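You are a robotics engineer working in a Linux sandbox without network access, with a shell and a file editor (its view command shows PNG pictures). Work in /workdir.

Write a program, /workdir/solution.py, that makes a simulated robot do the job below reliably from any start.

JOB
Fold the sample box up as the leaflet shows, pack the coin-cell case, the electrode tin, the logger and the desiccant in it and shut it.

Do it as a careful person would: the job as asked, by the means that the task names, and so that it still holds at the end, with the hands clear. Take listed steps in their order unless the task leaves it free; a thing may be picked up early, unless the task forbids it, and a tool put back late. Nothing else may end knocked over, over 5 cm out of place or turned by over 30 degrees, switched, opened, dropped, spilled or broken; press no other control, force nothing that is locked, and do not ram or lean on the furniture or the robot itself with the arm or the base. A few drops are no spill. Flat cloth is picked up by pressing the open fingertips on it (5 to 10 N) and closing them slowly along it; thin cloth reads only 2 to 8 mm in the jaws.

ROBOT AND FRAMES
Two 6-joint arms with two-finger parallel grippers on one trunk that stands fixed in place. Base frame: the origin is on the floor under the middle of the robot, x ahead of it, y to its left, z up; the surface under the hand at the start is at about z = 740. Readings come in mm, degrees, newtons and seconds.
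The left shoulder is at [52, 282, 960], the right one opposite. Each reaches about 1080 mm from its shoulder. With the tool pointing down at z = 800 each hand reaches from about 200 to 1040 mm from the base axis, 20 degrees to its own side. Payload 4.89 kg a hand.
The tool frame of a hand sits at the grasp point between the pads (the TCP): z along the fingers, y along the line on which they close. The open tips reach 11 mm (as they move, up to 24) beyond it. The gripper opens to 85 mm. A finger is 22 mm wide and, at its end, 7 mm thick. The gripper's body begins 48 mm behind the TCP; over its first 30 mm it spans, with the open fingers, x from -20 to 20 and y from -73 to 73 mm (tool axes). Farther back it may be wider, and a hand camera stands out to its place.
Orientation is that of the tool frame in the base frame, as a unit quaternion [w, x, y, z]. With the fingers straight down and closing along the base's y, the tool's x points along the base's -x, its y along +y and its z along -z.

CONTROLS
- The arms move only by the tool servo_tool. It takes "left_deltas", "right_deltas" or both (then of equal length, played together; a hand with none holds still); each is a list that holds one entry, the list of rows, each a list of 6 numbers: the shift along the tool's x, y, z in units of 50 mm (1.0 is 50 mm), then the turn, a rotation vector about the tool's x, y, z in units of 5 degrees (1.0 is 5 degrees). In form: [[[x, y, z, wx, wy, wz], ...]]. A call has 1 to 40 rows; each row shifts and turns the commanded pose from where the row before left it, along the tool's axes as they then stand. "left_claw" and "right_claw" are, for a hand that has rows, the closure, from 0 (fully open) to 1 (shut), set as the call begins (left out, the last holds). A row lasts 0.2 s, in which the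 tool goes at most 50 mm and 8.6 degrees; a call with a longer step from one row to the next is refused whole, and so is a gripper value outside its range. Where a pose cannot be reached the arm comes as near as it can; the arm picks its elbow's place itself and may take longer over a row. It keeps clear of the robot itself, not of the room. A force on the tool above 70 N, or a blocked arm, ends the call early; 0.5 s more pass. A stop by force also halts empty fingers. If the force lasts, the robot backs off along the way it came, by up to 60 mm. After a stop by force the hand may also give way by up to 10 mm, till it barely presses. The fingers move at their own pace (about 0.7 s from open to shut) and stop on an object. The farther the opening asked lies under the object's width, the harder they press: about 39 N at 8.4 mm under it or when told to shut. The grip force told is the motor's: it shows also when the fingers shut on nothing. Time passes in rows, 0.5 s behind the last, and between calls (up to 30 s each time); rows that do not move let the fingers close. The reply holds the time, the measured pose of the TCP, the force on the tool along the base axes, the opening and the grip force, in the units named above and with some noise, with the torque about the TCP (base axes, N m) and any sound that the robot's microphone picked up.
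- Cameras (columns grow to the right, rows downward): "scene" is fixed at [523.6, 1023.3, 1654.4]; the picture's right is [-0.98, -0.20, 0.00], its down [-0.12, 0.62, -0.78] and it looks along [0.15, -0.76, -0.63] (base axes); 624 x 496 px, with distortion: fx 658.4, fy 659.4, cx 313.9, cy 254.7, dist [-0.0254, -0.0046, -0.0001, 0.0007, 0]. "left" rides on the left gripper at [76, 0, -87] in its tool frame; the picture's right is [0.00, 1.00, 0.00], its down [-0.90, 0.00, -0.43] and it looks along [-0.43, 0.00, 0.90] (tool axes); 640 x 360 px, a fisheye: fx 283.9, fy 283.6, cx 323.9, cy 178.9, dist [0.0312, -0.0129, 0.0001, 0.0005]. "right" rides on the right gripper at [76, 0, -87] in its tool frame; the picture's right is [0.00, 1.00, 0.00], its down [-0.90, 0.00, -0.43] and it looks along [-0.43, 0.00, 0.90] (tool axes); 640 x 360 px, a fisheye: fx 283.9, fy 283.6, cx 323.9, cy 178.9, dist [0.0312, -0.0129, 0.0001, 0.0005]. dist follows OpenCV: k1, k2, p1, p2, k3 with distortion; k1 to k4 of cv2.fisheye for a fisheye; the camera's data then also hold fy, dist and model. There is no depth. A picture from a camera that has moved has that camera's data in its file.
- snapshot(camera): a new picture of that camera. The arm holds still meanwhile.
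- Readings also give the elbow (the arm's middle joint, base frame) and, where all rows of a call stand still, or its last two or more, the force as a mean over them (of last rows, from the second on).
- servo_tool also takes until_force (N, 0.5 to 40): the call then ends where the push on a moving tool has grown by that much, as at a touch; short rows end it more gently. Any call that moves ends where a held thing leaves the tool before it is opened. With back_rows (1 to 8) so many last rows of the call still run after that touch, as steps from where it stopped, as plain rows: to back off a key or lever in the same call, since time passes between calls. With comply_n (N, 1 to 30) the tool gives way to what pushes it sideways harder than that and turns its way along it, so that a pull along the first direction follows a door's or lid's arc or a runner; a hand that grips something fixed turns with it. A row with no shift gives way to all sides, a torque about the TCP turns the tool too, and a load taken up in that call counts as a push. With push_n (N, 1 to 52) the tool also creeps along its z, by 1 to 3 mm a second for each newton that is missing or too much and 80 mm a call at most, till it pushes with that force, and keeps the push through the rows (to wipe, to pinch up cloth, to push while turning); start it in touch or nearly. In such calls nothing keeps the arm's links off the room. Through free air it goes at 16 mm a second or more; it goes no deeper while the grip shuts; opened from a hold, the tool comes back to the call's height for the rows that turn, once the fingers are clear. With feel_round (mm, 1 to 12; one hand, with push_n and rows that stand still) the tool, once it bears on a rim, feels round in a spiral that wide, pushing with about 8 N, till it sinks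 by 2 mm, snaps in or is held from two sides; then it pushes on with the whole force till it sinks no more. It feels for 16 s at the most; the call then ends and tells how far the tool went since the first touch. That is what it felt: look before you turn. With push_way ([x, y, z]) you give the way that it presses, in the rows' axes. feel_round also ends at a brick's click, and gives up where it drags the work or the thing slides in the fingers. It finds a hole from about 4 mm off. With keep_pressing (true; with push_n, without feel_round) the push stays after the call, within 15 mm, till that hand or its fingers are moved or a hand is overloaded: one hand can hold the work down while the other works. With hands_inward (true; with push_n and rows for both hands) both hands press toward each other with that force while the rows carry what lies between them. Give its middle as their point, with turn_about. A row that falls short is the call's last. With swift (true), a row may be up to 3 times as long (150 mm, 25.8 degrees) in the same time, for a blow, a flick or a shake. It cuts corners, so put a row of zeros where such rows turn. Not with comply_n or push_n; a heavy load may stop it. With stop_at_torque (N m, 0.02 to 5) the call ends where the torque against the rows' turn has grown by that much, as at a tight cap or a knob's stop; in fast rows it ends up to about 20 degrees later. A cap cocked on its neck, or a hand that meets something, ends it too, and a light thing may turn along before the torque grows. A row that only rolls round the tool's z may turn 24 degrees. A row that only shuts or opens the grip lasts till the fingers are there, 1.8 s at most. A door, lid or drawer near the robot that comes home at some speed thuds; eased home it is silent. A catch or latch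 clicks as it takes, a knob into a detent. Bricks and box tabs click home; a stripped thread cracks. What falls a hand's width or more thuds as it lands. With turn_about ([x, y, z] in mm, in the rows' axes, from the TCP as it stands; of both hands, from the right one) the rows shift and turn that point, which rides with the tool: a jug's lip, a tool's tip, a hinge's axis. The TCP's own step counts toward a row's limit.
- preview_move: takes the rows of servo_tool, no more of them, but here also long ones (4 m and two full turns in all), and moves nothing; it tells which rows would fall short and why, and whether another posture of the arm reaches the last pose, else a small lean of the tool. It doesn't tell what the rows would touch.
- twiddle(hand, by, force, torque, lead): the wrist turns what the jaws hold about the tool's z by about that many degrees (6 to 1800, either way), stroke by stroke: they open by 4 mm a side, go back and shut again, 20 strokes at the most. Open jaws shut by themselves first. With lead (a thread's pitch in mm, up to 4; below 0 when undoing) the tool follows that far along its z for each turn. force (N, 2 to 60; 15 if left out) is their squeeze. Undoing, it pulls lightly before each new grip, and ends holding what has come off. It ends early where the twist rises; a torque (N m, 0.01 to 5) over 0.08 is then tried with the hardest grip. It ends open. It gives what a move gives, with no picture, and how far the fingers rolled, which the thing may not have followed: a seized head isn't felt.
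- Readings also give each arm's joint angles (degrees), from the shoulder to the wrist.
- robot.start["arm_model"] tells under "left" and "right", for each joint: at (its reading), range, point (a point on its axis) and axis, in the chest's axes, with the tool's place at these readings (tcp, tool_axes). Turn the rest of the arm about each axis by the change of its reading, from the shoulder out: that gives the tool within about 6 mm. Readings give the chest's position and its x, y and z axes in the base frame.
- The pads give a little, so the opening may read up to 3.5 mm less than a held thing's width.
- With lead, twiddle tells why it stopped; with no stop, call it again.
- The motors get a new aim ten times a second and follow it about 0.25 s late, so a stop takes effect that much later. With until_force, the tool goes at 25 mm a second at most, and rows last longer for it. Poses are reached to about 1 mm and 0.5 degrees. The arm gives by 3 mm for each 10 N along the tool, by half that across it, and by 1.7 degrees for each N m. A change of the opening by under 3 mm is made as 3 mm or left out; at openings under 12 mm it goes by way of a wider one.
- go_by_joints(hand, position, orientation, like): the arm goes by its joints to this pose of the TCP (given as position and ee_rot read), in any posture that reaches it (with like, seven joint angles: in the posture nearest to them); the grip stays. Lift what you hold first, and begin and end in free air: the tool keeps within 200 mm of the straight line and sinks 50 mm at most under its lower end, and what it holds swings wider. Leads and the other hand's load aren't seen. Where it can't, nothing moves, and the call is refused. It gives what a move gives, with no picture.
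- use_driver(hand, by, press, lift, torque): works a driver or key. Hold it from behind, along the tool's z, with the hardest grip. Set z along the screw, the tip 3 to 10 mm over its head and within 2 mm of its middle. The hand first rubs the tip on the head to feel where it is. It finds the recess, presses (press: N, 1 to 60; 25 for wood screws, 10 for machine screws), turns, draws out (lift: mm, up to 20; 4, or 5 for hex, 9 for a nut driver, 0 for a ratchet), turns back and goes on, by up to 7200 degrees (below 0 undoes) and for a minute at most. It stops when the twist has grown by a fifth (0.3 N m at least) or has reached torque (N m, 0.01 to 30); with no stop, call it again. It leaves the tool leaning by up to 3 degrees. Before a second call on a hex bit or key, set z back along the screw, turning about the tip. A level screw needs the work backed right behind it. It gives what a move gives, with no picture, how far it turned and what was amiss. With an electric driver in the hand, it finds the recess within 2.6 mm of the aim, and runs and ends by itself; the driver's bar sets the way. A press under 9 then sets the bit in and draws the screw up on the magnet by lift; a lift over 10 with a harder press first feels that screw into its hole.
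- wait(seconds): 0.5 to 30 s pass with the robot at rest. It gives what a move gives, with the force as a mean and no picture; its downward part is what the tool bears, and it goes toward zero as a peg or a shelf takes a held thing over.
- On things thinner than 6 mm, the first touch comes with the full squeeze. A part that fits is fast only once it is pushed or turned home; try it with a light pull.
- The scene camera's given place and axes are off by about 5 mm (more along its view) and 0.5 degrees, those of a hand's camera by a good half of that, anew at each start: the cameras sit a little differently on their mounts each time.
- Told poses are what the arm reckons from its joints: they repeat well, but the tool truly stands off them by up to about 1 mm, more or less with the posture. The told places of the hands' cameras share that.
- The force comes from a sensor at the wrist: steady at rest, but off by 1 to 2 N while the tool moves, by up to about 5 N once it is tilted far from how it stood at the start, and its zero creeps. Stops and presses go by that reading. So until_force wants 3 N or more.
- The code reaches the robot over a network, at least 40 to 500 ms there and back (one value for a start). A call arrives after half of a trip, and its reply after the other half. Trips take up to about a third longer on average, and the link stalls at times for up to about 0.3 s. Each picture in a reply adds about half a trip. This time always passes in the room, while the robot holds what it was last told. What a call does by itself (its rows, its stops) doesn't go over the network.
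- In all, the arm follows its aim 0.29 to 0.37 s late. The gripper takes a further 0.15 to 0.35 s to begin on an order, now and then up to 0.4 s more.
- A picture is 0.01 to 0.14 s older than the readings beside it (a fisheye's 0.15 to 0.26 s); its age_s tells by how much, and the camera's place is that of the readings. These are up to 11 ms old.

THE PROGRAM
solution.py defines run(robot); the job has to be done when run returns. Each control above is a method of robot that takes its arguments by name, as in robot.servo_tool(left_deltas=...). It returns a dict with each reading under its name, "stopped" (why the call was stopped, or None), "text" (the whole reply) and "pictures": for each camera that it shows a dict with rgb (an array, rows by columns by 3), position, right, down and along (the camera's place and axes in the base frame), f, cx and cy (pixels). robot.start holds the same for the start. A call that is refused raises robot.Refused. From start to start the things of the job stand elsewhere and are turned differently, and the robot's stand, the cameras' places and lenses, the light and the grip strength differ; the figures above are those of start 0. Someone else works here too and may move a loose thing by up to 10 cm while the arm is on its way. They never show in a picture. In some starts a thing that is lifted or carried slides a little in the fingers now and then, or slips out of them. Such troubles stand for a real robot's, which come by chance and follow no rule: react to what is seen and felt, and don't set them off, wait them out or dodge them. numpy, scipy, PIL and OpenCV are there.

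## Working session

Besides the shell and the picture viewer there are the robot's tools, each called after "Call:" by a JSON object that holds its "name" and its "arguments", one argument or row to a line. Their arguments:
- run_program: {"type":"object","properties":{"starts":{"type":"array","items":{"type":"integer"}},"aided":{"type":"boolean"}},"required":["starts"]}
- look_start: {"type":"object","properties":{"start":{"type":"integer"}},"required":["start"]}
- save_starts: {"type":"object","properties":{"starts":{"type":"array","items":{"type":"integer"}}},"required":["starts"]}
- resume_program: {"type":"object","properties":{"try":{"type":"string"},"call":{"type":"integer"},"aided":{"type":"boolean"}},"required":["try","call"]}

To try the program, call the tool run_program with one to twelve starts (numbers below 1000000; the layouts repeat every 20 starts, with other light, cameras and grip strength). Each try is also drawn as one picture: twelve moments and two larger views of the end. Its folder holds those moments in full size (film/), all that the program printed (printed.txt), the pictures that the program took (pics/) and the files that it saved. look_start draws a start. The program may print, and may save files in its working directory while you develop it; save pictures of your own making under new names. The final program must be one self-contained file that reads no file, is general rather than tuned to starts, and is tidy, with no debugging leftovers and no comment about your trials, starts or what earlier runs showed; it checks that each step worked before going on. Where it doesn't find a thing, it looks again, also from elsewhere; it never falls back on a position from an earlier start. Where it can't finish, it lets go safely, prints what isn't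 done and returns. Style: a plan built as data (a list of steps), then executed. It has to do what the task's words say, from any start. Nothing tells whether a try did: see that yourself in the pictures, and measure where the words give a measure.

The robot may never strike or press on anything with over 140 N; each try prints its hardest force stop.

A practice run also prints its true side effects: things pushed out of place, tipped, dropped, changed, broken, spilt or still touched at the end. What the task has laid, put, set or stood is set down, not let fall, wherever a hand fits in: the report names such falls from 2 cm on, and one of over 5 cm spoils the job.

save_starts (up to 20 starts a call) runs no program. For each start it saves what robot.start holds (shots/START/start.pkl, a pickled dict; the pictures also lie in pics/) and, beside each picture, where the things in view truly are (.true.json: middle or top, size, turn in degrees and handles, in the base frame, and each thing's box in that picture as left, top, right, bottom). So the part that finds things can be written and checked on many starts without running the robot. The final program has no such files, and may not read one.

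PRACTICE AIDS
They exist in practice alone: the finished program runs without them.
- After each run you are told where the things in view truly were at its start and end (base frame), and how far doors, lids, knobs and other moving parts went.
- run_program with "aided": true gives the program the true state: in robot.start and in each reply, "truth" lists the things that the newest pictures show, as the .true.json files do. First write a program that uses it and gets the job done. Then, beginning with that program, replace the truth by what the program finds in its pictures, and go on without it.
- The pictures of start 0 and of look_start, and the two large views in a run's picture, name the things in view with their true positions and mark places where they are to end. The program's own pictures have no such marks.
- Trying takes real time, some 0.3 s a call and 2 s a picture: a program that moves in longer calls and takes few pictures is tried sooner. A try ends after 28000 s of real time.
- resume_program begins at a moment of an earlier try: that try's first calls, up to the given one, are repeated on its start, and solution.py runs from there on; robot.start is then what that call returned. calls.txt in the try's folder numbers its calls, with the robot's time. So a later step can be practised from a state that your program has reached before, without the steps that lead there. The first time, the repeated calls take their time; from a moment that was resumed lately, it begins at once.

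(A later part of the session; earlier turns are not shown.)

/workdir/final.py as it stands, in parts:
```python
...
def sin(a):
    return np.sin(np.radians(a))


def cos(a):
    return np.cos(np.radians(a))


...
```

Call:
{"name": "run_program", "arguments": {
  "starts": [79,50,51,52,53,56,61,67,63,60],
  "aided": true
}}

```text
start 79: the program ran to its end; ended at 684 s after 358 calls; force stops 0; side effects: none; picture: runs/040_start79/film.png
truly, at the start (base frame, mm): sample box middle [800.0, 36.0, 741.0], turned -12.0 degrees; coin-cell case middle [735.0, -304.0, 748.0], turned -158.0 degrees; sample box inside top [801.0, 38.0, 743.0], turned -12.0 degrees; electrode tin middle [818.0, -411.0, 749.0], turned -40.0 degrees; logger middle [877.0, 435.0, 748.0], turned 88.0 degrees; desiccant middle [701.0, 395.0, 748.0], turned -140.0 degrees; sample box left back ear middle [717.0, 171.0, 741.0], turned to 0.0 degrees (shut 90.0, open 0.0); sample box left lid wing middle [750.0, 280.0, 741.0], turned to 0.0 degrees (shut 90.0, open 0.0); sample box left front ear middle [669.0, -53.0, 741.0], turned to -0.0 degrees (shut 90.0, open 0.0); sample box left side middle [693.0, 59.0, 741.0], turned to 0.0 degrees (shut 90.0, open 0.0); sample box inner wall middle [764.0, -132.0, 741.0], turned to -0.0 degrees (shut 90.0, open 0.0); sample box wall top middle [770.0, -104.0, 741.0], turned to -0.0 degrees (shut 90.0, open 0.0); sample box lid middle [847.0, 256.0, 741.0], turned to 0.0 degrees (shut 90.0, open 0.0); sample box front wall middle [776.0, -76.0, 741.0], turned to -0.0 degrees (shut 90.0, open 0.0); sample box back wall middle [824.0, 149.0, 741.0], turned to -0.0 degrees (shut 90.0, open 0.0); sample box lid flap middle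 [869.0, 358.0, 741.0], turned to 0.0 degrees (shut 90.0, open 0.0)
truly, at the end (base frame, mm): sample box middle [722.0, -35.0, 741.0], turned -3.0 degrees; sample box wall top middle [718.0, -121.0, 793.0], turned to 88.5 degrees (shut 90.0, open 0.0); sample box lid flap middle [718.0, -113.0, 773.0], turned to 87.7 degrees (shut 90.0, open 0.0); sample box front wall middle [717.0, -124.0, 767.0], turned to 89.4 degrees (shut 90.0, open 0.0); sample box lid middle [722.0, -28.0, 793.0], turned to 91.8 degrees (shut 90.0, open 0.0); sample box back wall middle [726.0, 55.0, 767.0], turned to 87.5 degrees (shut 90.0, open 0.0); sample box left back ear middle [670.0, 54.0, 767.0], turned to 89.4 degrees (shut 90.0, open 0.0); sample box left lid wing middle [643.0, -27.0, 774.0], turned to 90.5 degrees (shut 90.0, open 0.0); sample box left side middle [638.0, -31.0, 767.0], turned to 89.4 degrees (shut 90.0, open 0.0); sample box right side middle [806.0, -39.0, 767.0], turned to 89.7 degrees (shut 90.0, open 0.0); leaflet middle [1061.0, 19.0, 873.0], turned -103.0 degrees
truly, parts that move: sample box left back ear turns from 90 (shut) to 0 (open) degrees: 0 at the start, -55.1 to 157.9 on the way, 89.4 at the end; sample box left lid wing turns from 90 (shut) to 0 (open) degrees: 0 at the start, 0 to 157.4 on the way, 90.5 at the end; sample box left front ear turns from 90 (shut) to 0 (open) degrees: -0 at the start, -55.1 to 154.1 on the way, 89.6 at the end; sample box left side turns from 90 (shut) to 0 (open) degrees: 0 at the start, 0 to 153.8 on the way, 89.4 at the end; sample box inner wall turns from 90 (shut) to 0 (open) degrees: -0 at the start, -0 to 109.8 on the way, 90.7 at the end; sample box wall top turns from 90 (shut) to 0 (open) degrees: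 -0 at the start, -0 to 97.9 on the way, 88.5 at the end; sample box lid turns from 90 (shut) to 0 (open) degrees: 0 at the start, -0.6 to 91.9 on the way, 91.8 at the end; sample box front wall turns from 90 (shut) to 0 (open) degrees: -0 at the start, -0 to 90.5 on the way, 89.4 at the end
roll the inner wall over: the inner wall didn't come flat against the front wall
The box is packed and shut.

start 50: the program ran to its end; ended at 631 s after 305 calls; force stops 0; side effects: none; picture: runs/040_start50/film.png
truly, at the start (base frame, mm): sample box middle [585.0, 16.0, 741.0], turned 45.0 degrees; coin-cell case middle [730.0, -366.0, 748.0], turned -123.0 degrees; sample box inside top [584.0, 17.0, 743.0], turned 45.0 degrees; electrode tin middle [464.0, -385.0, 749.0], turned 99.0 degrees; logger middle [859.0, 341.0, 748.0], turned -36.0 degrees; desiccant middle [615.0, 363.0, 748.0], turned -148.0 degrees; sample box right back ear middle [582.0, 174.0, 741.0], turned to 0.0 degrees (shut 90.0, open 0.0); sample box right side middle [662.0, 93.0, 741.0], turned to -0.0 degrees (shut 90.0, open 0.0); sample box right lid wing middle [495.0, 247.0, 741.0], turned to 0.0 degrees (shut 90.0, open 0.0); sample box left front ear middle [588.0, -143.0, 741.0], turned to -0.0 degrees (shut 90.0, open 0.0); sample box inner wall middle [706.0, -106.0, 741.0], turned to 0.0 degrees (shut 90.0, open 0.0); sample box back wall middle [504.0, 97.0, 741.0], turned to -0.0 degrees (shut 90.0, open 0.0); sample box right front ear middle [744.0, 12.0, 741.0], turned to -0.0 degrees (shut 90.0, open 0.0); sample box wall top middle [686.0, -86.0, 741.0], turned to -0.0 degrees (shut 90.0, open 0.0); sample box front wall middle [666.0, -65.0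, 741.0], turned to -0.0 degrees (shut 90.0, open 0.0); sample box lid middle [427.0, 175.0, 741.0], turned to -0.0 degrees (shut 90.0, open 0.0)
truly, at the end (base frame, mm): sample box middle [588.0, -76.0, 741.0], turned -2.0 degrees; sample box wall top middle [586.0, -162.0, 792.0], turned to 90.6 degrees (shut 90.0, open 0.0); sample box lid flap middle [586.0, -153.0, 773.0], turned to 87.8 degrees (shut 90.0, open 0.0); sample box front wall middle [585.0, -165.0, 767.0], turned to 89.4 degrees (shut 90.0, open 0.0); sample box inner wall middle [586.0, -158.0, 767.0], turned to 88.6 degrees (shut 90.0, open 0.0); sample box lid middle [588.0, -68.0, 793.0], turned to 91.8 degrees (shut 90.0, open 0.0); sample box back wall middle [591.0, 15.0, 767.0], turned to 87.5 degrees (shut 90.0, open 0.0); sample box left back ear middle [535.0, 12.0, 767.0], turned to 89.5 degrees (shut 90.0, open 0.0); sample box left lid wing middle [510.0, -70.0, 774.0], turned to 93.8 degrees (shut 90.0, open 0.0); sample box left side middle [504.0, -73.0, 767.0], turned to 89.9 degrees (shut 90.0, open 0.0); sample box right side middle [672.0, -78.0, 767.0], turned to 89.9 degrees (shut 90.0, open 0.0)
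truly, parts that move: sample box right back ear turns from 90 (shut) to 0 (open) degrees: 0 at the start, -68.7 to 152.7 on the way, 89.5 at the end; sample box right side turns from 90 (shut) to 0 (open) degrees: -0 at the start, -0 to 157.9 on the way, 89.9 at the end; sample box right lid wing turns from 90 (shut) to 0 (open) degrees: 0 at the start, 0 to 165.1 on the way, 95.4 at the end; sample box left front ear turns from 90 (shut) to 0 (open) degrees: -0 at the start, -64 to 153 on the way, 89.6 at the end; sample box inner wall turns from 90 (shut) to 0 (open) degrees: 0 at the start, 0 to 104 on the way, 88.6 at the end; sample box back wall turns from 90 (shut) to 0 (open) degrees: -0 at the start, -0.2 to 90.5 on the way, 87.5 at the end; sample box right front ear turns from 90 (shut) to 0 (open) degrees: -0 at the start, -68.7 to 153.2 on the way, 89.6 at the end; sample box wall top turns from 90 (shut) to 0 (open) degrees: -0 at the start, -0 to 98.1 on the way, 90.6 at the end
The box is packed and shut.

start 51: the program ran to its end; ended at 659 s after 320 calls; force stops 0; side effects: none; picture: runs/040_start51/film.png
truly, at the start (base frame, mm): sample box middle [655.0, 29.0, 741.0], turned 30.0 degrees; coin-cell case middle [852.0, -208.0, 748.0], turned 99.0 degrees; sample box inside top [654.0, 31.0, 743.0], turned 30.0 degrees; electrode tin middle [718.0, -229.0, 749.0], turned -131.0 degrees; logger middle [786.0, 530.0, 748.0], turned -12.0 degrees; desiccant middle [815.0, 343.0, 748.0], turned 111.0 degrees; sample box lid flap middle [493.0, 316.0, 741.0], turned to 0.0 degrees (shut 90.0, open 0.0); sample box right lid wing middle [629.0, 276.0, 741.0], turned to 0.0 degrees (shut 90.0, open 0.0); sample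 box lid middle [544.0, 224.0, 741.0], turned to 0.0 degrees (shut 90.0, open 0.0); sample box left lid wing middle [456.0, 178.0, 741.0], turned to 0.0 degrees (shut 90.0, open 0.0); sample box left front ear middle [616.0, -125.0, 741.0], turned to -0.0 degrees (shut 90.0, open 0.0); sample box back wall middle [598.0, 129.0, 741.0], turned to -0.0 degrees (shut 90.0, open 0.0); sample box right back ear middle [694.0, 183.0, 741.0], turned to 0.0 degrees (shut 90.0, open 0.0); sample box left side middle [560.0, -25.0, 741.0], turned to 0.0 degrees (shut 90.0, open 0.0); sample box inner wall middle [740.0, -120.0, 741.0], turned to -0.0 degrees (shut 90.0, open 0.0); sample box wall top middle [726.0, -96.0, 741.0], turned to -0.0 degrees (shut 90.0, open 0.0)
truly, at the end (base frame, mm): sample box middle [692.0, -30.0, 741.0], turned -1.0 degrees; sample box wall top middle [691.0, -116.0, 793.0], turned to 89.2 degrees (shut 90.0, open 0.0); sample box lid flap middle [691.0, -108.0, 774.0], turned to 87.9 degrees (shut 90.0, open 0.0); sample box front wall middle [691.0, -120.0, 767.0], turned to 89.4 degrees (shut 90.0, open 0.0); sample box lid middle [692.0, -23.0, 794.0], turned to 91.7 degrees (shut 90.0, open 0.0); sample box back wall middle [693.0, 60.0, 767.0], turned to 87.5 degrees (shut 90.0, open 0.0); sample box left lid wing middle [613.0, -26.0, 774.0], turned to 91.0 degrees (shut 90.0, open 0.0); sample box left side middle [608.0, -29.0, 767.0], turned to 89.9 degrees (shut 90.0, open 0.0); sample box right lid wing middle [769.0, -27.0, 774.0], turned to 95.2 degrees (shut 90.0, open 0.0); sample box right side middle [776.0, -31.0, 767.0], turned to 90.0 degrees (shut 90.0, open 0.0); leaflet middle [1042.0, 12.0, 873.0], turned -93.0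 degrees
truly, parts that move: sample box lid flap turns from 90 (shut) to 0 (open) degrees: 0 at the start, 0 to 108.7 on the way, 87.9 at the end; sample box right lid wing turns from 90 (shut) to 0 (open) degrees: 0 at the start, 0 to 164.9 on the way, 95.2 at the end; sample box lid turns from 90 (shut) to 0 (open) degrees: 0 at the start, -0.7 to 91.7 on the way, 91.7 at the end; sample box left lid wing turns from 90 (shut) to 0 (open) degrees: 0 at the start, 0 to 157.5 on the way, 91 at the end; sample box left front ear turns from 90 (shut) to 0 (open) degrees: -0 at the start, -62.7 to 155.6 on the way, 89.6 at the end; sample box back wall turns from 90 (shut) to 0 (open) degrees: -0 at the start, -0.1 to 90.5 on the way, 87.5 at the end; sample box right back ear turns from 90 (shut) to 0 (open) degrees: 0 at the start, -65.9 to 154.6 on the way, 89.5 at the end; sample box left side turns from 90 (shut) to 0 (open) degrees: 0 at the start, 0 to 156.1 on the way, 89.9 at the end
The box is packed and shut.

start 52: the program ran to its end; ended at 751 s after 358 calls; force stops 0; side effects: none; picture: runs/040_start52/film.png
truly, at the start (base frame, mm): sample box middle [535.0, -12.0, 741.0], turned -1.0 degrees; coin-cell case middle [697.0, -307.0, 748.0], turned 79.0 degrees; sample box inside top [535.0, -10.0, 743.0], turned -1.0 degrees; electrode tin middle [610.0, -288.0, 749.0], turned 47.0 degrees; logger middle [853.0, 272.0, 748.0], turned 90.0 degrees; desiccant middle [751.0, 183.0, 748.0], turned 65.0 degrees; sample box inner wall middle [534.0, -184.0, 741.0], turned to -0.0 degrees (shut 90.0, open 0.0); sample box wall top middle [534.0, -155.0, 741.0], turned to -0.0 degrees (shut 90.0, open 0.0); sample box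 right lid wing middle [637.0, 215.0, 741.0], turned to 0.0 degrees (shut 90.0, open 0.0); sample box front wall middle [534.0, -127.0, 741.0], turned to -0.0 degrees (shut 90.0, open 0.0); sample box right front ear middle [644.0, -128.0, 741.0], turned to -0.0 degrees (shut 90.0, open 0.0); sample box lid flap middle [538.0, 317.0, 741.0], turned to 0.0 degrees (shut 90.0, open 0.0); sample box lid middle [537.0, 212.0, 741.0], turned to 0.0 degrees (shut 90.0, open 0.0); sample box left front ear middle [425.0, -126.0, 741.0], turned to -0.0 degrees (shut 90.0, open 0.0); sample box right back ear middle [646.0, 101.0, 741.0], turned to 0.0 degrees (shut 90.0, open 0.0); sample box back wall middle [536.0, 103.0, 741.0], turned to -0.0 degrees (shut 90.0, open 0.0)
truly, at the end (base frame, mm): sample box middle [589.0, -32.0, 741.0], turned -2.0 degrees; sample box wall top middle [586.0, -118.0, 793.0], turned to 89.7 degrees (shut 90.0, open 0.0); sample box lid flap middle [586.0, -110.0, 774.0], turned to 87.8 degrees (shut 90.0, open 0.0); sample box front wall middle [585.0, -121.0, 767.0], turned to 89.4 degrees (shut 90.0, open 0.0); sample box inner wall middle [586.0, -114.0, 767.0], turned to 89.5 degrees (shut 90.0, open 0.0); sample box left front ear middle [531.0, -116.0, 767.0], turned to 89.6 degrees (shut 90.0, open 0.0); sample box lid middle [589.0, -25.0, 794.0], turned to 91.7 degrees (shut 90.0, open 0.0); sample box back wall middle [593.0, 58.0, 767.0], turned to 87.5 degrees (shut 90.0, open 0.0); sample box left lid wing middle [511.0, -25.0, 774.0], turned to 92.8 degrees (shut 90.0, open 0.0); sample box left side middle [505.0, -28.0, 767.0], turned to 90.4 degrees (shut 90.0, open 0.0); sample box right side middle [673.0, -36.0,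 767.0], turned to 89.9 degrees (shut 90.0, open 0.0)
truly, parts that move: sample box inner wall turns from 90 (shut) to 0 (open) degrees: -0 at the start, -0 to 107.9 on the way, 89.5 at the end; sample box wall top turns from 90 (shut) to 0 (open) degrees: -0 at the start, -0 to 98.3 on the way, 89.7 at the end; sample box right lid wing turns from 90 (shut) to 0 (open) degrees: 0 at the start, 0 to 165.2 on the way, 95.5 at the end; sample box front wall turns from 90 (shut) to 0 (open) degrees: -0 at the start, -0 to 90.5 on the way, 89.4 at the end; sample box right front ear turns from 90 (shut) to 0 (open) degrees: -0 at the start, -67.9 to 153.1 on the way, 89.6 at the end; sample box lid flap turns from 90 (shut) to 0 (open) degrees: 0 at the start, 0 to 106.1 on the way, 87.8 at the end; sample box lid turns from 90 (shut) to 0 (open) degrees: 0 at the start, -0.5 to 91.8 on the way, 91.7 at the end; sample box left front ear turns from 90 (shut) to 0 (open) degrees: -0 at the start, -67.7 to 155.7 on the way, 89.6 at the end
pack the coin-cell case: the coin-cell case is not in the fingers
pack the logger: stopped in row 14 (left hand): the held thing left the tool; the commanded pose is now the measured one
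The box is packed and shut.

start 53: the program ran to its end; ended at 682 s after 323 calls; force stops 0; side effects: none; picture: runs/040_start53/film.png
truly, at the start (base frame, mm): sample box middle [644.0, 6.0, 741.0], turned 22.0 degrees; coin-cell case middle [662.0, -271.0, 748.0], turned -76.0 degrees; sample box inside top [643.0, 7.0, 743.0], turned 22.0 degrees; electrode tin middle [584.0, -242.0, 749.0], turned -93.0 degrees; logger middle [642.0, 444.0, 748.0], turned 94.0 degrees; desiccant middle [738.0, 236.0, 748.0], turned 44.0 degrees; sample box right lid wing middle [650.0, 254.0, 741.0], turned to 0.0 degrees (shut 90.0, open 0.0); sample box inner wall middle [708.0, -154.0, 741.0], turned to -0.0 degrees (shut 90.0, open 0.0); sample box right back ear middle [702.0, 153.0, 741.0], turned to 0.0 degrees (shut 90.0, open 0.0); sample box left front ear middle [585.0, -142.0, 741.0], turned to -0.0 degrees (shut 90.0, open 0.0); sample box wall top middle [698.0, -127.0, 741.0], turned to -0.0 degrees (shut 90.0, open 0.0); sample box lid middle [559.0, 214.0, 741.0], turned to 0.0 degrees (shut 90.0, open 0.0); sample box front wall middle [687.0, -101.0, 741.0], turned to -0.0 degrees (shut 90.0, open 0.0); sample box lid flap middle [520.0, 311.0, 741.0], turned to 0.0 degrees (shut 90.0, open 0.0); sample box back wall middle [601.0, 112.0, 741.0], turned to -0.0 degrees (shut 90.0, open 0.0); sample box right front ear middle [788.0, -60.0, 741.0], turned to -0.0 degrees (shut 90.0, open 0.0)
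truly, at the end (base frame, mm): sample box middle [549.0, -29.0, 741.0], turned 3.0 degrees; sample box wall top middle [553.0, -115.0, 793.0], turned to 88.1 degrees (shut 90.0, open 0.0); sample box lid flap middle [552.0, -107.0, 772.0], turned to 87.5 degrees (shut 90.0, open 0.0); sample box front wall middle [553.0, -119.0, 767.0], turned to 89.4 degrees (shut 90.0, open 0.0); sample box inner wall middle [552.0, -112.0, 768.0], turned to 91.1 degrees (shut 90.0, open 0.0); sample box back wall middle [544.0, 61.0, 767.0], turned to 87.5 degrees (shut 90.0, open 0.0); sample box lid middle [548.0, -22.0, 793.0], turned to 92.2 degrees (shut 90.0, open 0.0); sample box left lid wing middle [470.0, -29.0, 773.0], turned to 93.4 degrees (shut 90.0, open 0.0); sample box left side middle [465.0, -33.0, 767.0], turned to 89.9 degrees (shut 90.0, open 0.0); sample box right side middle [633.0, -26.0, 767.0], turned to 89.9 degrees (shut 90.0, open 0.0)
truly, parts that move: sample box right lid wing turns from 90 (shut) to 0 (open) degrees: 0 at the start, 0 to 164.8 on the way, 95.1 at the end; sample box inner wall turns from 90 (shut) to 0 (open) degrees: -0 at the start, -0 to 109.9 on the way, 91.1 at the end; sample box right back ear turns from 90 (shut) to 0 (open) degrees: 0 at the start, -68.3 to 157.4 on the way, 89.5 at the end; sample box left front ear turns from 90 (shut) to 0 (open) degrees: -0 at the start, -66.3 to 153.5 on the way, 89.6 at the end; sample box wall top turns from 90 (shut) to 0 (open) degrees: -0 at the start, -0 to 98.2 on the way, 88.1 at the end; sample box lid turns from 90 (shut) to 0 (open) degrees: 0 at the start, -0.4 to 92.2 on the way, 92.2 at the end; sample box front wall turns from 90 (shut) to 0 (open) degrees: -0 at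 the start, -0 to 90.5 on the way, 89.4 at the end; sample box lid flap turns from 90 (shut) to 0 (open) degrees: 0 at the start, 0 to 106.3 on the way, 87.5 at the end
The box is packed and shut.

start 56: the program ran to its end; ended at 698 s after 316 calls; force stops 0; side effects: none; picture: runs/040_start56/film.png
truly, at the start (base frame, mm): sample box middle [623.0, 8.0, 741.0], turned 25.0 degrees; coin-cell case middle [652.0, -409.0, 748.0], turned -141.0 degrees; sample box inside top [622.0, 9.0, 743.0], turned 25.0 degrees; electrode tin middle [480.0, -306.0, 749.0], turned 38.0 degrees; logger middle [650.0, 450.0, 748.0], turned 112.0 degrees; desiccant middle [577.0, 415.0, 748.0], turned 166.0 degrees; sample box right lid wing middle [616.0, 256.0, 741.0], turned to 0.0 degrees (shut 90.0, open 0.0); sample box right back ear middle [673.0, 158.0, 741.0], turned to 0.0 degrees (shut 90.0, open 0.0); leaflet middle [943.0, 189.0, 873.0], turned -76.0 degrees; sample box left front ear middle [573.0, -143.0, 741.0], turned to -0.0 degrees (shut 90.0, open 0.0); sample box lid middle [527.0, 211.0, 741.0], turned to 0.0 degrees (shut 90.0, open 0.0); sample box lid flap middle [483.0, 305.0, 741.0], turned to 0.0 degrees (shut 90.0, open 0.0); sample box left side middle [524.0, -39.0, 741.0], turned to 0.0 degrees (shut 90.0, open 0.0); sample box back wall middle [574.0, 112.0, 741.0], turned to -0.0 degrees (shut 90.0, open 0.0); sample box wall top middle [684.0, -122.0, 741.0], turned to -0.0 degrees (shut 90.0, open 0.0); sample box front wall middle [672.0, -96.0, 741.0], turned to -0.0 degrees (shut 90.0, open 0.0)
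truly, at the end (base frame, mm): sample box middle [618.0, -29.0, 741.0], turned -2.0 degrees; sample box wall top middle [615.0, -115.0, 793.0], turned to 88.8 degrees (shut 90.0, open 0.0); sample box lid flap middle [615.0, -107.0, 773.0], turned to 87.8 degrees (shut 90.0, open 0.0); sample box front wall middle [615.0, -119.0, 767.0], turned to 89.4 degrees (shut 90.0, open 0.0); sample box lid middle [619.0, -22.0, 793.0], turned to 91.8 degrees (shut 90.0, open 0.0); sample box back wall middle [622.0, 61.0, 767.0], turned to 87.5 degrees (shut 90.0, open 0.0); sample box left back ear middle [566.0, 59.0, 767.0], turned to 89.4 degrees (shut 90.0, open 0.0); sample box left lid wing middle [539.0, -23.0, 774.0], turned to 91.2 degrees (shut 90.0, open 0.0); sample box left side middle [534.0, -26.0, 767.0], turned to 89.7 degrees (shut 90.0, open 0.0); sample box right side middle [702.0, -33.0, 767.0], turned to 90.0 degrees (shut 90.0, open 0.0); leaflet middle [943.0, 189.0, 873.0], turned -76.0 degrees
truly, parts that move: sample box right lid wing turns from 90 (shut) to 0 (open) degrees: 0 at the start, 0 to 164.1 on the way, 94.8 at the end; sample box right back ear turns from 90 (shut) to 0 (open) degrees: 0 at the start, -68 to 156 on the way, 89.5 at the end; sample box left front ear turns from 90 (shut) to 0 (open) degrees: -0 at the start, -57.7 to 153.4 on the way, 89.6 at the end; sample box lid turns from 90 (shut) to 0 (open) degrees: 0 at the start, -0.7 to 91.8 on the way, 91.8 at the end; sample box lid flap turns from 90 (shut) to 0 (open) degrees: 0 at the start, 0 to 105.5 on the way, 87.8 at the end; sample box left side turns from 90 (shut) to 0 (open) degrees: 0 at the start, 0 to 154.6 on the way, 89.7 at the end; sample box back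 wall turns from 90 (shut) to 0 (open) degrees: -0 at the start, -0.1 to 90.5 on the way, 87.5 at the end; sample box wall top turns from 90 (shut) to 0 (open) degrees: -0 at the start, -0 to 98.1 on the way, 88.8 at the end
pack the desiccant: the desiccant is not in the fingers
The box is packed and shut.

start 61: the program ran to its end; ended at 614 s after 305 calls; force stops 0; side effects: none; picture: runs/040_start61/film.png
truly, at the start (base frame, mm): sample box middle [483.0, -145.0, 741.0], turned -10.0 degrees; coin-cell case middle [618.0, -404.0, 748.0], turned 136.0 degrees; sample box inside top [483.0, -144.0, 743.0], turned -10.0 degrees; electrode tin middle [465.0, -477.0, 749.0], turned -110.0 degrees; logger middle [663.0, 262.0, 748.0], turned 87.0 degrees; desiccant middle [617.0, 384.0, 748.0], turned 125.0 degrees; sample box lid flap middle [540.0, 179.0, 741.0], turned to 0.0 degrees (shut 90.0, open 0.0); sample box right lid wing middle [620.0, 62.0, 741.0], turned to 0.0 degrees (shut 90.0, open 0.0); sample box lid middle [522.0, 76.0, 741.0], turned to 0.0 degrees (shut 90.0, open 0.0); sample box right front ear middle [571.0, -277.0, 741.0], turned to -0.0 degrees (shut 90.0, open 0.0); sample box inner wall middle [454.0, -315.0, 741.0], turned to -0.0 degrees (shut 90.0, open 0.0); sample box wall top middle [459.0, -287.0, 741.0], turned to -0.0 degrees (shut 90.0, open 0.0); sample box left lid wing middle [424.0, 96.0, 741.0], turned to 0.0 degrees (shut 90.0, open 0.0); sample box front wall middle [463.0, -258.0, 741.0], turned to -0.0 degrees (shut 90.0, open 0.0); sample box right side middle [591.0, -164.0, 741.0], turned to 0.0 degrees (shut 90.0, open 0.0); sample box back wall middle [503.0, -32.0, 741.0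], turned to -0.0 degrees (shut 90.0, open 0.0)
truly, at the end (base frame, mm): sample box middle [493.0, -130.0, 741.0], turned -6.0 degrees; sample box wall top middle [484.0, -216.0, 793.0], turned to 90.4 degrees (shut 90.0, open 0.0); sample box lid flap middle [485.0, -208.0, 773.0], turned to 87.6 degrees (shut 90.0, open 0.0); sample box front wall middle [484.0, -219.0, 767.0], turned to 89.4 degrees (shut 90.0, open 0.0); sample box lid middle [494.0, -123.0, 793.0], turned to 92.0 degrees (shut 90.0, open 0.0); sample box back wall middle [502.0, -40.0, 767.0], turned to 87.5 degrees (shut 90.0, open 0.0); sample box left back ear middle [447.0, -39.0, 767.0], turned to 89.5 degrees (shut 90.0, open 0.0); sample box left lid wing middle [416.0, -118.0, 773.0], turned to 94.4 degrees (shut 90.0, open 0.0); sample box left side middle [409.0, -121.0, 767.0], turned to 89.8 degrees (shut 90.0, open 0.0); sample box right side middle [577.0, -139.0, 767.0], turned to 89.8 degrees (shut 90.0, open 0.0); leaflet middle [840.0, -32.0, 873.0], turned -77.0 degrees
truly, parts that move: sample box lid flap turns from 90 (shut) to 0 (open) degrees: 0 at the start, 0 to 107.2 on the way, 87.6 at the end; sample box right lid wing turns from 90 (shut) to 0 (open) degrees: 0 at the start, 0 to 165.2 on the way, 95.4 at the end; sample box lid turns from 90 (shut) to 0 (open) degrees: 0 at the start, -0.5 to 92.1 on the way, 92 at the end; sample box right front ear turns from 90 (shut) to 0 (open) degrees: -0 at the start, -68.1 to 153.9 on the way, 89.6 at the end; sample box inner wall turns from 90 (shut) to 0 (open) degrees: -0 at the start, -0 to 110.9 on the way, 88.8 at the end; sample box wall top turns from 90 (shut) to 0 (open) degrees: -0 at the start, -0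 to 98.1 on the way, 90.4 at the end; sample box left lid wing turns from 90 (shut) to 0 (open) degrees: 0 at the start, 0 to 163.4 on the way, 94.4 at the end; sample box front wall turns from 90 (shut) to 0 (open) degrees: -0 at the start, -0 to 90.5 on the way, 89.4 at the end
The box is packed and shut.

start 67: the program ran to its end; ended at 651 s after 321 calls; force stops 0; side effects: none; picture: runs/040_start67/film.png
truly, at the start (base frame, mm): sample box middle [550.0, 127.0, 741.0], turned 160.0 degrees; coin-cell case middle [700.0, -232.0, 748.0], turned 80.0 degrees; sample box inside top [549.0, 125.0, 743.0], turned 160.0 degrees; electrode tin middle [551.0, -364.0, 749.0], turned -139.0 degrees; logger middle [633.0, 546.0, 748.0], turned 148.0 degrees; desiccant middle [654.0, 469.0, 748.0], turned -173.0 degrees; sample box left lid wing middle [564.0, -121.0, 741.0], turned to 0.0 degrees (shut 90.0, open 0.0); sample box left back ear middle [613.0, -18.0, 741.0], turned to 0.0 degrees (shut 90.0, open 0.0); sample box inner wall middle [609.0, 288.0, 741.0], turned to -0.0 degrees (shut 90.0, open 0.0); sample box wall top middle [599.0, 261.0, 741.0], turned to -0.0 degrees (shut 90.0, open 0.0); sample box lid middle [472.0, -84.0, 741.0], turned to -0.0 degrees (shut 90.0, open 0.0); sample box back wall middle [510.0, 19.0, 741.0], turned to -0.0 degrees (shut 90.0, open 0.0); sample box front wall middle [589.0, 234.0, 741.0], turned to -0.0 degrees (shut 90.0, open 0.0); sample box left side middle [652.0, 89.0, 741.0], turned to -0.0 degrees (shut 90.0, open 0.0); leaflet middle [868.0, 54.0, 873.0], turned -98.0 degrees; sample box lid flap middle [436.0, -182.0, 741.0], turned to 0.0 degrees (shut 90.0, open 0.0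)
truly, at the end (base frame, mm): sample box middle [588.0, 174.0, 741.0], turned 179.0 degrees; sample box wall top middle [590.0, 260.0, 793.0], turned to 89.8 degrees (shut 90.0, open 0.0); sample box lid flap middle [590.0, 251.0, 773.0], turned to 87.7 degrees (shut 90.0, open 0.0); sample box front wall middle [590.0, 263.0, 767.0], turned to 89.4 degrees (shut 90.0, open 0.0); sample box lid middle [588.0, 166.0, 793.0], turned to 91.9 degrees (shut 90.0, open 0.0); sample box back wall middle [586.0, 83.0, 767.0], turned to 87.5 degrees (shut 90.0, open 0.0); sample box right back ear middle [531.0, 89.0, 767.0], turned to 89.4 degrees (shut 90.0, open 0.0); sample box right lid wing middle [510.0, 172.0, 774.0], turned to 94.8 degrees (shut 90.0, open 0.0); sample box right side middle [504.0, 176.0, 767.0], turned to 89.7 degrees (shut 90.0, open 0.0); sample box left side middle [672.0, 172.0, 767.0], turned to 89.7 degrees (shut 90.0, open 0.0); leaflet middle [868.0, 54.0, 873.0], turned -98.0 degrees
truly, parts that move: sample box left lid wing turns from 90 (shut) to 0 (open) degrees: 0 at the start, 0 to 166.5 on the way, 96.2 at the end; sample box left back ear turns from 90 (shut) to 0 (open) degrees: 0 at the start, -68.7 to 157.4 on the way, 89.4 at the end; sample box inner wall turns from 90 (shut) to 0 (open) degrees: -0 at the start, -0 to 108.8 on the way, 89.4 at the end; sample box wall top turns from 90 (shut) to 0 (open) degrees: -0 at the start, -0 to 98.1 on the way, 89.8 at the end; sample box lid turns from 90 (shut) to 0 (open) degrees: -0 at the start, -0.4 to 92 on the way, 91.9 at the end; sample box back wall turns from 90 (shut) to 0 (open) degrees: -0 at the start, -0.2 to 90.5 on the way, 87.5 at the end; sample box front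 wall turns from 90 (shut) to 0 (open) degrees: -0 at the start, -0 to 90.5 on the way, 89.4 at the end; sample box left side turns from 90 (shut) to 0 (open) degrees: -0 at the start, -0 to 157.9 on the way, 89.7 at the end
roll the inner wall over: the inner wall didn't come flat against the front wall
The box is packed and shut.

start 63: the program ran to its end; ended at 769 s after 332 calls; force stops 0; side effects: none; picture: runs/040_start63/film.png
truly, at the start (base frame, mm): sample box middle [604.0, 27.0, 741.0], turned 179.0 degrees; coin-cell case middle [761.0, -311.0, 748.0], turned 156.0 degrees; sample box inside top [604.0, 25.0, 743.0], turned 179.0 degrees; electrode tin middle [601.0, -392.0, 749.0], turned -36.0 degrees; logger middle [653.0, 436.0, 748.0], turned 94.0 degrees; desiccant middle [824.0, 489.0, 748.0], turned -36.0 degrees; sample box lid middle [601.0, -198.0, 741.0], turned to 0.0 degrees (shut 90.0, open 0.0); sample box lid flap middle [599.0, -302.0, 741.0], turned to 0.0 degrees (shut 90.0, open 0.0); sample box right lid wing middle [501.0, -199.0, 741.0], turned to 0.0 degrees (shut 90.0, open 0.0); sample box left lid wing middle [700.0, -202.0, 741.0], turned to 0.0 degrees (shut 90.0, open 0.0); sample box inner wall middle [607.0, 199.0, 741.0], turned to 0.0 degrees (shut 90.0, open 0.0); sample box back wall middle [602.0, -88.0, 741.0], turned to -0.0 degrees (shut 90.0, open 0.0); sample box wall top middle [606.0, 170.0, 741.0], turned to -0.0 degrees (shut 90.0, open 0.0); sample box right back ear middle [493.0, -86.0, 741.0], turned to 0.0 degrees (shut 90.0, open 0.0); sample box left back ear middle [712.0, -89.0, 741.0], turned to 0.0 degrees (shut 90.0, open 0.0); sample box front wall middle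 [606.0, 141.0, 741.0], turned to -0.0 degrees (shut 90.0, open 0.0)
truly, at the end (base frame, mm): sample box middle [594.0, 37.0, 741.0], turned -175.0 degrees; sample box wall top middle [587.0, 123.0, 793.0], turned to 87.9 degrees (shut 90.0, open 0.0); sample box lid flap middle [588.0, 115.0, 773.0], turned to 87.6 degrees (shut 90.0, open 0.0); sample box front wall middle [587.0, 126.0, 767.0], turned to 89.4 degrees (shut 90.0, open 0.0); sample box lid middle [595.0, 30.0, 793.0], turned to 92.0 degrees (shut 90.0, open 0.0); sample box back wall middle [602.0, -53.0, 767.0], turned to 87.5 degrees (shut 90.0, open 0.0); sample box right back ear middle [547.0, -53.0, 767.0], turned to 89.4 degrees (shut 90.0, open 0.0); sample box right lid wing middle [516.0, 27.0, 773.0], turned to 90.2 degrees (shut 90.0, open 0.0); sample box right side middle [511.0, 30.0, 767.0], turned to 89.8 degrees (shut 90.0, open 0.0); sample box left side middle [678.0, 45.0, 767.0], turned to 89.9 degrees (shut 90.0, open 0.0); leaflet middle [953.0, 56.0, 873.0], turned -100.0 degrees
truly, parts that move: sample box lid turns from 90 (shut) to 0 (open) degrees: 0 at the start, -0.5 to 92 on the way, 92 at the end; sample box lid flap turns from 90 (shut) to 0 (open) degrees: 0 at the start, 0 to 108.2 on the way, 87.6 at the end; sample box right lid wing turns from 90 (shut) to 0 (open) degrees: 0 at the start, 0 to 155.9 on the way, 90.2 at the end; sample box left lid wing turns from 90 (shut) to 0 (open) degrees: 0 at the start, 0 to 166.6 on the way, 96.5 at the end; sample box inner wall turns from 90 (shut) to 0 (open) degrees: 0 at the start, 0 to 109.2 on the way, 91.3 at the end; sample box back wall turns from 90 (shut) to 0 (open) degrees: -0 at the start, -0.1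 to 90.5 on the way, 87.5 at the end; sample box wall top turns from 90 (shut) to 0 (open) degrees: -0 at the start, -0 to 98.1 on the way, 87.9 at the end; sample box right back ear turns from 90 (shut) to 0 (open) degrees: 0 at the start, -57.7 to 159.2 on the way, 89.4 at the end
pack the desiccant: the desiccant is not in the fingers
The box is packed and shut.

start 60: the program ran to its end; ended at 729 s after 357 calls; force stops 0; side effects: none; picture: runs/040_start60/film.png
truly, at the start (base frame, mm): sample box middle [658.0, 31.0, 741.0], turned 172.0 degrees; coin-cell case middle [860.0, -405.0, 748.0], turned -54.0 degrees; sample box inside top [657.0, 29.0, 743.0], turned 172.0 degrees; electrode tin middle [745.0, -360.0, 749.0], turned 150.0 degrees; logger middle [619.0, 370.0, 748.0], turned 14.0 degrees; desiccant middle [927.0, 316.0, 748.0], turned -140.0 degrees; sample box inner wall middle [681.0, 202.0, 741.0], turned to -0.0 degrees (shut 90.0, open 0.0); sample box right front ear middle [565.0, 160.0, 741.0], turned to -0.0 degrees (shut 90.0, open 0.0); sample box wall top middle [677.0, 173.0, 741.0], turned to -0.0 degrees (shut 90.0, open 0.0); sample box front wall middle [673.0, 145.0, 741.0], turned to -0.0 degrees (shut 90.0, open 0.0); sample box lid flap middle [613.0, -295.0, 741.0], turned to 0.0 degrees (shut 90.0, open 0.0); sample box left front ear middle [782.0, 130.0, 741.0], turned to -0.0 degrees (shut 90.0, open 0.0); sample box left lid wing middle [725.0, -208.0, 741.0], turned to 0.0 degrees (shut 90.0, open 0.0); sample box lid middle [627.0, -191.0, 741.0], turned to 0.0 degrees (shut 90.0, open 0.0); sample box right side middle [549.0, 46.0, 741.0], turned to 0.0 degrees (shut 90.0,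 open 0.0); sample box right lid wing middle [528.0, -181.0, 741.0], turned to 0.0 degrees (shut 90.0, open 0.0)
truly, at the end (base frame, mm): sample box middle [702.0, 53.0, 741.0], turned -178.0 degrees; sample box wall top middle [699.0, 139.0, 793.0], turned to 87.4 degrees (shut 90.0, open 0.0); sample box lid flap middle [700.0, 131.0, 774.0], turned to 87.9 degrees (shut 90.0, open 0.0); sample box front wall middle [699.0, 142.0, 767.0], turned to 89.4 degrees (shut 90.0, open 0.0); sample box lid middle [702.0, 46.0, 794.0], turned to 91.7 degrees (shut 90.0, open 0.0); sample box back wall middle [704.0, -37.0, 767.0], turned to 87.5 degrees (shut 90.0, open 0.0); sample box right back ear middle [649.0, -35.0, 767.0], turned to 89.4 degrees (shut 90.0, open 0.0); sample box right lid wing middle [625.0, 47.0, 774.0], turned to 96.8 degrees (shut 90.0, open 0.0); sample box right side middle [618.0, 50.0, 767.0], turned to 89.8 degrees (shut 90.0, open 0.0); sample box left side middle [786.0, 55.0, 767.0], turned to 90.2 degrees (shut 90.0, open 0.0); leaflet middle [1025.0, -41.0, 873.0], turned -105.0 degrees
truly, parts that move: sample box inner wall turns from 90 (shut) to 0 (open) degrees: -0 at the start, -0 to 109 on the way, 91.7 at the end; sample box right front ear turns from 90 (shut) to 0 (open) degrees: -0 at the start, -51 to 153 on the way, 89.6 at the end; sample box wall top turns from 90 (shut) to 0 (open) degrees: -0 at the start, -0 to 98.1 on the way, 87.4 at the end; sample box front wall turns from 90 (shut) to 0 (open) degrees: -0 at the start, -0 to 90.5 on the way, 89.4 at the end; sample box lid flap turns from 90 (shut) to 0 (open) degrees: 0 at the start, 0 to 107.4 on the way, 87.9 at the end; sample box left front ear turns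 from 90 (shut) to 0 (open) degrees: -0 at the start, -68.2 to 155.3 on the way, 89.6 at the end; sample box left lid wing turns from 90 (shut) to 0 (open) degrees: 0 at the start, 0 to 165.3 on the way, 95.6 at the end; sample box lid turns from 90 (shut) to 0 (open) degrees: 0 at the start, -0.5 to 91.7 on the way, 91.7 at the end
pack the coin-cell case: the fingers met something beside the coin-cell case
The box is packed and shut.
```

```bash
cd /workdir; python3 dev/summ.py 040; python3 - <<'E'
import json,glob,numpy as np
for f in sorted(glob.glob('runs/040*')+glob.glob('runs/039*')):
    T={}
    for l in open(f+'/truth.jsonl'):
        n,g,t=json.loads(l)
        if 'sample box' in t:
            for k,v in t.items():
                if k!='sample box': T[k]=(v,t['sample box'])
    o=''
    for k,(v,b) in T.items():
        a=np.radians(b[3]); d=np.array(v[:2])-b[:2]
        o+=' %s(%.0f,%.0f,%.0f,y%.0f)'%(k[:3],d[0]*np.cos(a)+d[1]*np.sin(a),-d[0]*np.sin(a)+d[1]*np.cos(a),v[2]-740,(v[3]-b[3]+90)%180-90)
    print(f[5:],o)
E
```

```text
== 040_start50
   look 48 moved[  6. -76. -45.] @fold up the other side
   END 630.6
== 040_start51
   look 64 moved[ 40. -51. -26.] @fold up the other side
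   look 319 boxerr[-0.2 -3.2] @shut the lid
   END 658.7
== 040_start52
   look 64 moved[57. -9.  0.] @fold up the other side
   TROUBLE 236 Trouble('the coin-cell case is not in the fingers') @pack the coin-cell case
   AGAIN pack the coin-cell case 241
   TROUBLE 282 Trouble('stopped in row 14 (left hand): the held thing left the tool; the commanded pose is now the measured one') @pack the logger
   AGAIN pack the logger 287
   END 751.0
== 040_start53
   look 64 moved[-91. -24. -18.] @fold up the other side
   END 681.9
== 040_start56
   look 48 moved[  1. -29. -22.] @fold up the other side
   TROUBLE 268 Trouble('the desiccant is not in the fingers') @pack the desiccant
   AGAIN pack the desiccant 273
   END 698.3
== 040_start60
   look 48 moved[47.  8.  5.] @fold up the other side
   look 208 moved[-8.  0.  4.] @fold up the near wing
   AGAIN fold up the near wing 208
   TROUBLE 259 Trouble('the fingers met something beside the coin-cell case') @pack the coin-cell case
   AGAIN pack the coin-cell case 264
   END 728.8
== 040_start61
   look 48 moved[12. 26.  7.] @fold up the other side
   END 614.3
== 040_start63
   look 196 moved[-11.   0.   4.] @fold up the near wing
   TROUBLE 284 Trouble('the desiccant is not in the fingers') @pack the desiccant
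   AGAIN pack the desiccant 289
   END 768.9
== 040_start67
   look 48 moved[43. 35. 17.] @fold up the other side
   TROUBLE 137 Trouble("the inner wall didn't come flat against the front wall") @roll the inner wall over
   AGAIN roll the inner wall over 143
   END 651.2
== 040_start79
   look 74 moved[-83.  45.  14.] @fold up the other side
   look 101 moved[  12. -101.   -1.] @fold in the near back ear
   TROUBLE 175 Trouble("the inner wall didn't come flat against the front wall") @roll the inner wall over
   AGAIN roll the inner wall over 181
   END 683.9
039_start48  coi(-29,31,11,y0) ele(41,33,12,y62) log(-27,-31,11,y-1) des(39,-31,11,y0)
039_start49  coi(-29,32,11,y0) ele(41,32,12,y86) log(-30,-30,11,y0) des(36,-30,11,y0)
039_start54  coi(-30,30,11,y1) ele(43,35,12,y-38) log(-27,-30,11,y1) des(40,-29,11,y1)
039_start55  coi(-30,31,11,y1) ele(39,32,12,y-58) log(-27,-31,11,y0) des(41,-30,11,y0)
039_start57  coi(-28,31,11,y0) ele(44,33,12,y-27) log(-27,-30,11,y0) des(38,-31,11,y0)
039_start58  coi(-31,31,11,y1) ele(41,33,12,y49) log(-29,-29,11,y0) des(38,-30,11,y0)
039_start59  coi(-31,30,11,y0) ele(43,30,12,y-39) log(120,510,8,y-88) des(-132,497,8,y46)
039_start65  coi(-30,32,11,y-1) ele(43,33,12,y-54) log(-27,-29,11,y0) des(41,-31,11,y0)
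039_start66  coi(30,32,11,y0) ele(-42,33,12,y-58) log(31,-29,11,y0) des(-42,-29,11,y0)
040_start50  coi(-30,31,11,y1) ele(42,33,12,y-79) log(-27,-31,11,y1) des(42,-30,11,y0)
040_start51  coi(-30,31,11,y1) ele(40,34,12,y51) log(-29,-30,11,y0) des(40,-29,11,y1)
040_start52  coi(-30,32,11,y0) ele(41,32,12,y46) log(-29,-31,11,y0) des(37,-30,11,y-1)
040_start53  coi(-30,30,11,y-1) ele(42,31,12,y86) log(-31,-31,11,y0) des(39,-32,11,y0)
040_start56  coi(-30,32,11,y0) ele(42,34,12,y36) log(-26,-29,11,y0) des(40,-29,11,y0)
040_start60  coi(29,32,11,y-1) ele(-42,34,12,y-32) log(28,-29,11,y0) des(-38,-29,11,y0)
040_start61  coi(-30,30,11,y0) ele(41,33,12,y71) log(-29,-30,11,y0) des(38,-30,11,y0)
040_start63  coi(29,31,11,y0) ele(-43,31,12,y-35) log(26,-31,11,y0) des(-39,-31,11,y0)
040_start67  coi(28,32,11,y0) ele(-42,34,12,y41) log(28,-30,11,y0) des(-40,-29,11,y-1)
040_start79  coi(-30,29,11,y0) ele(41,33,12,y-38) log(-27,-30,11,y0) des(42,-30,11,y0)
```

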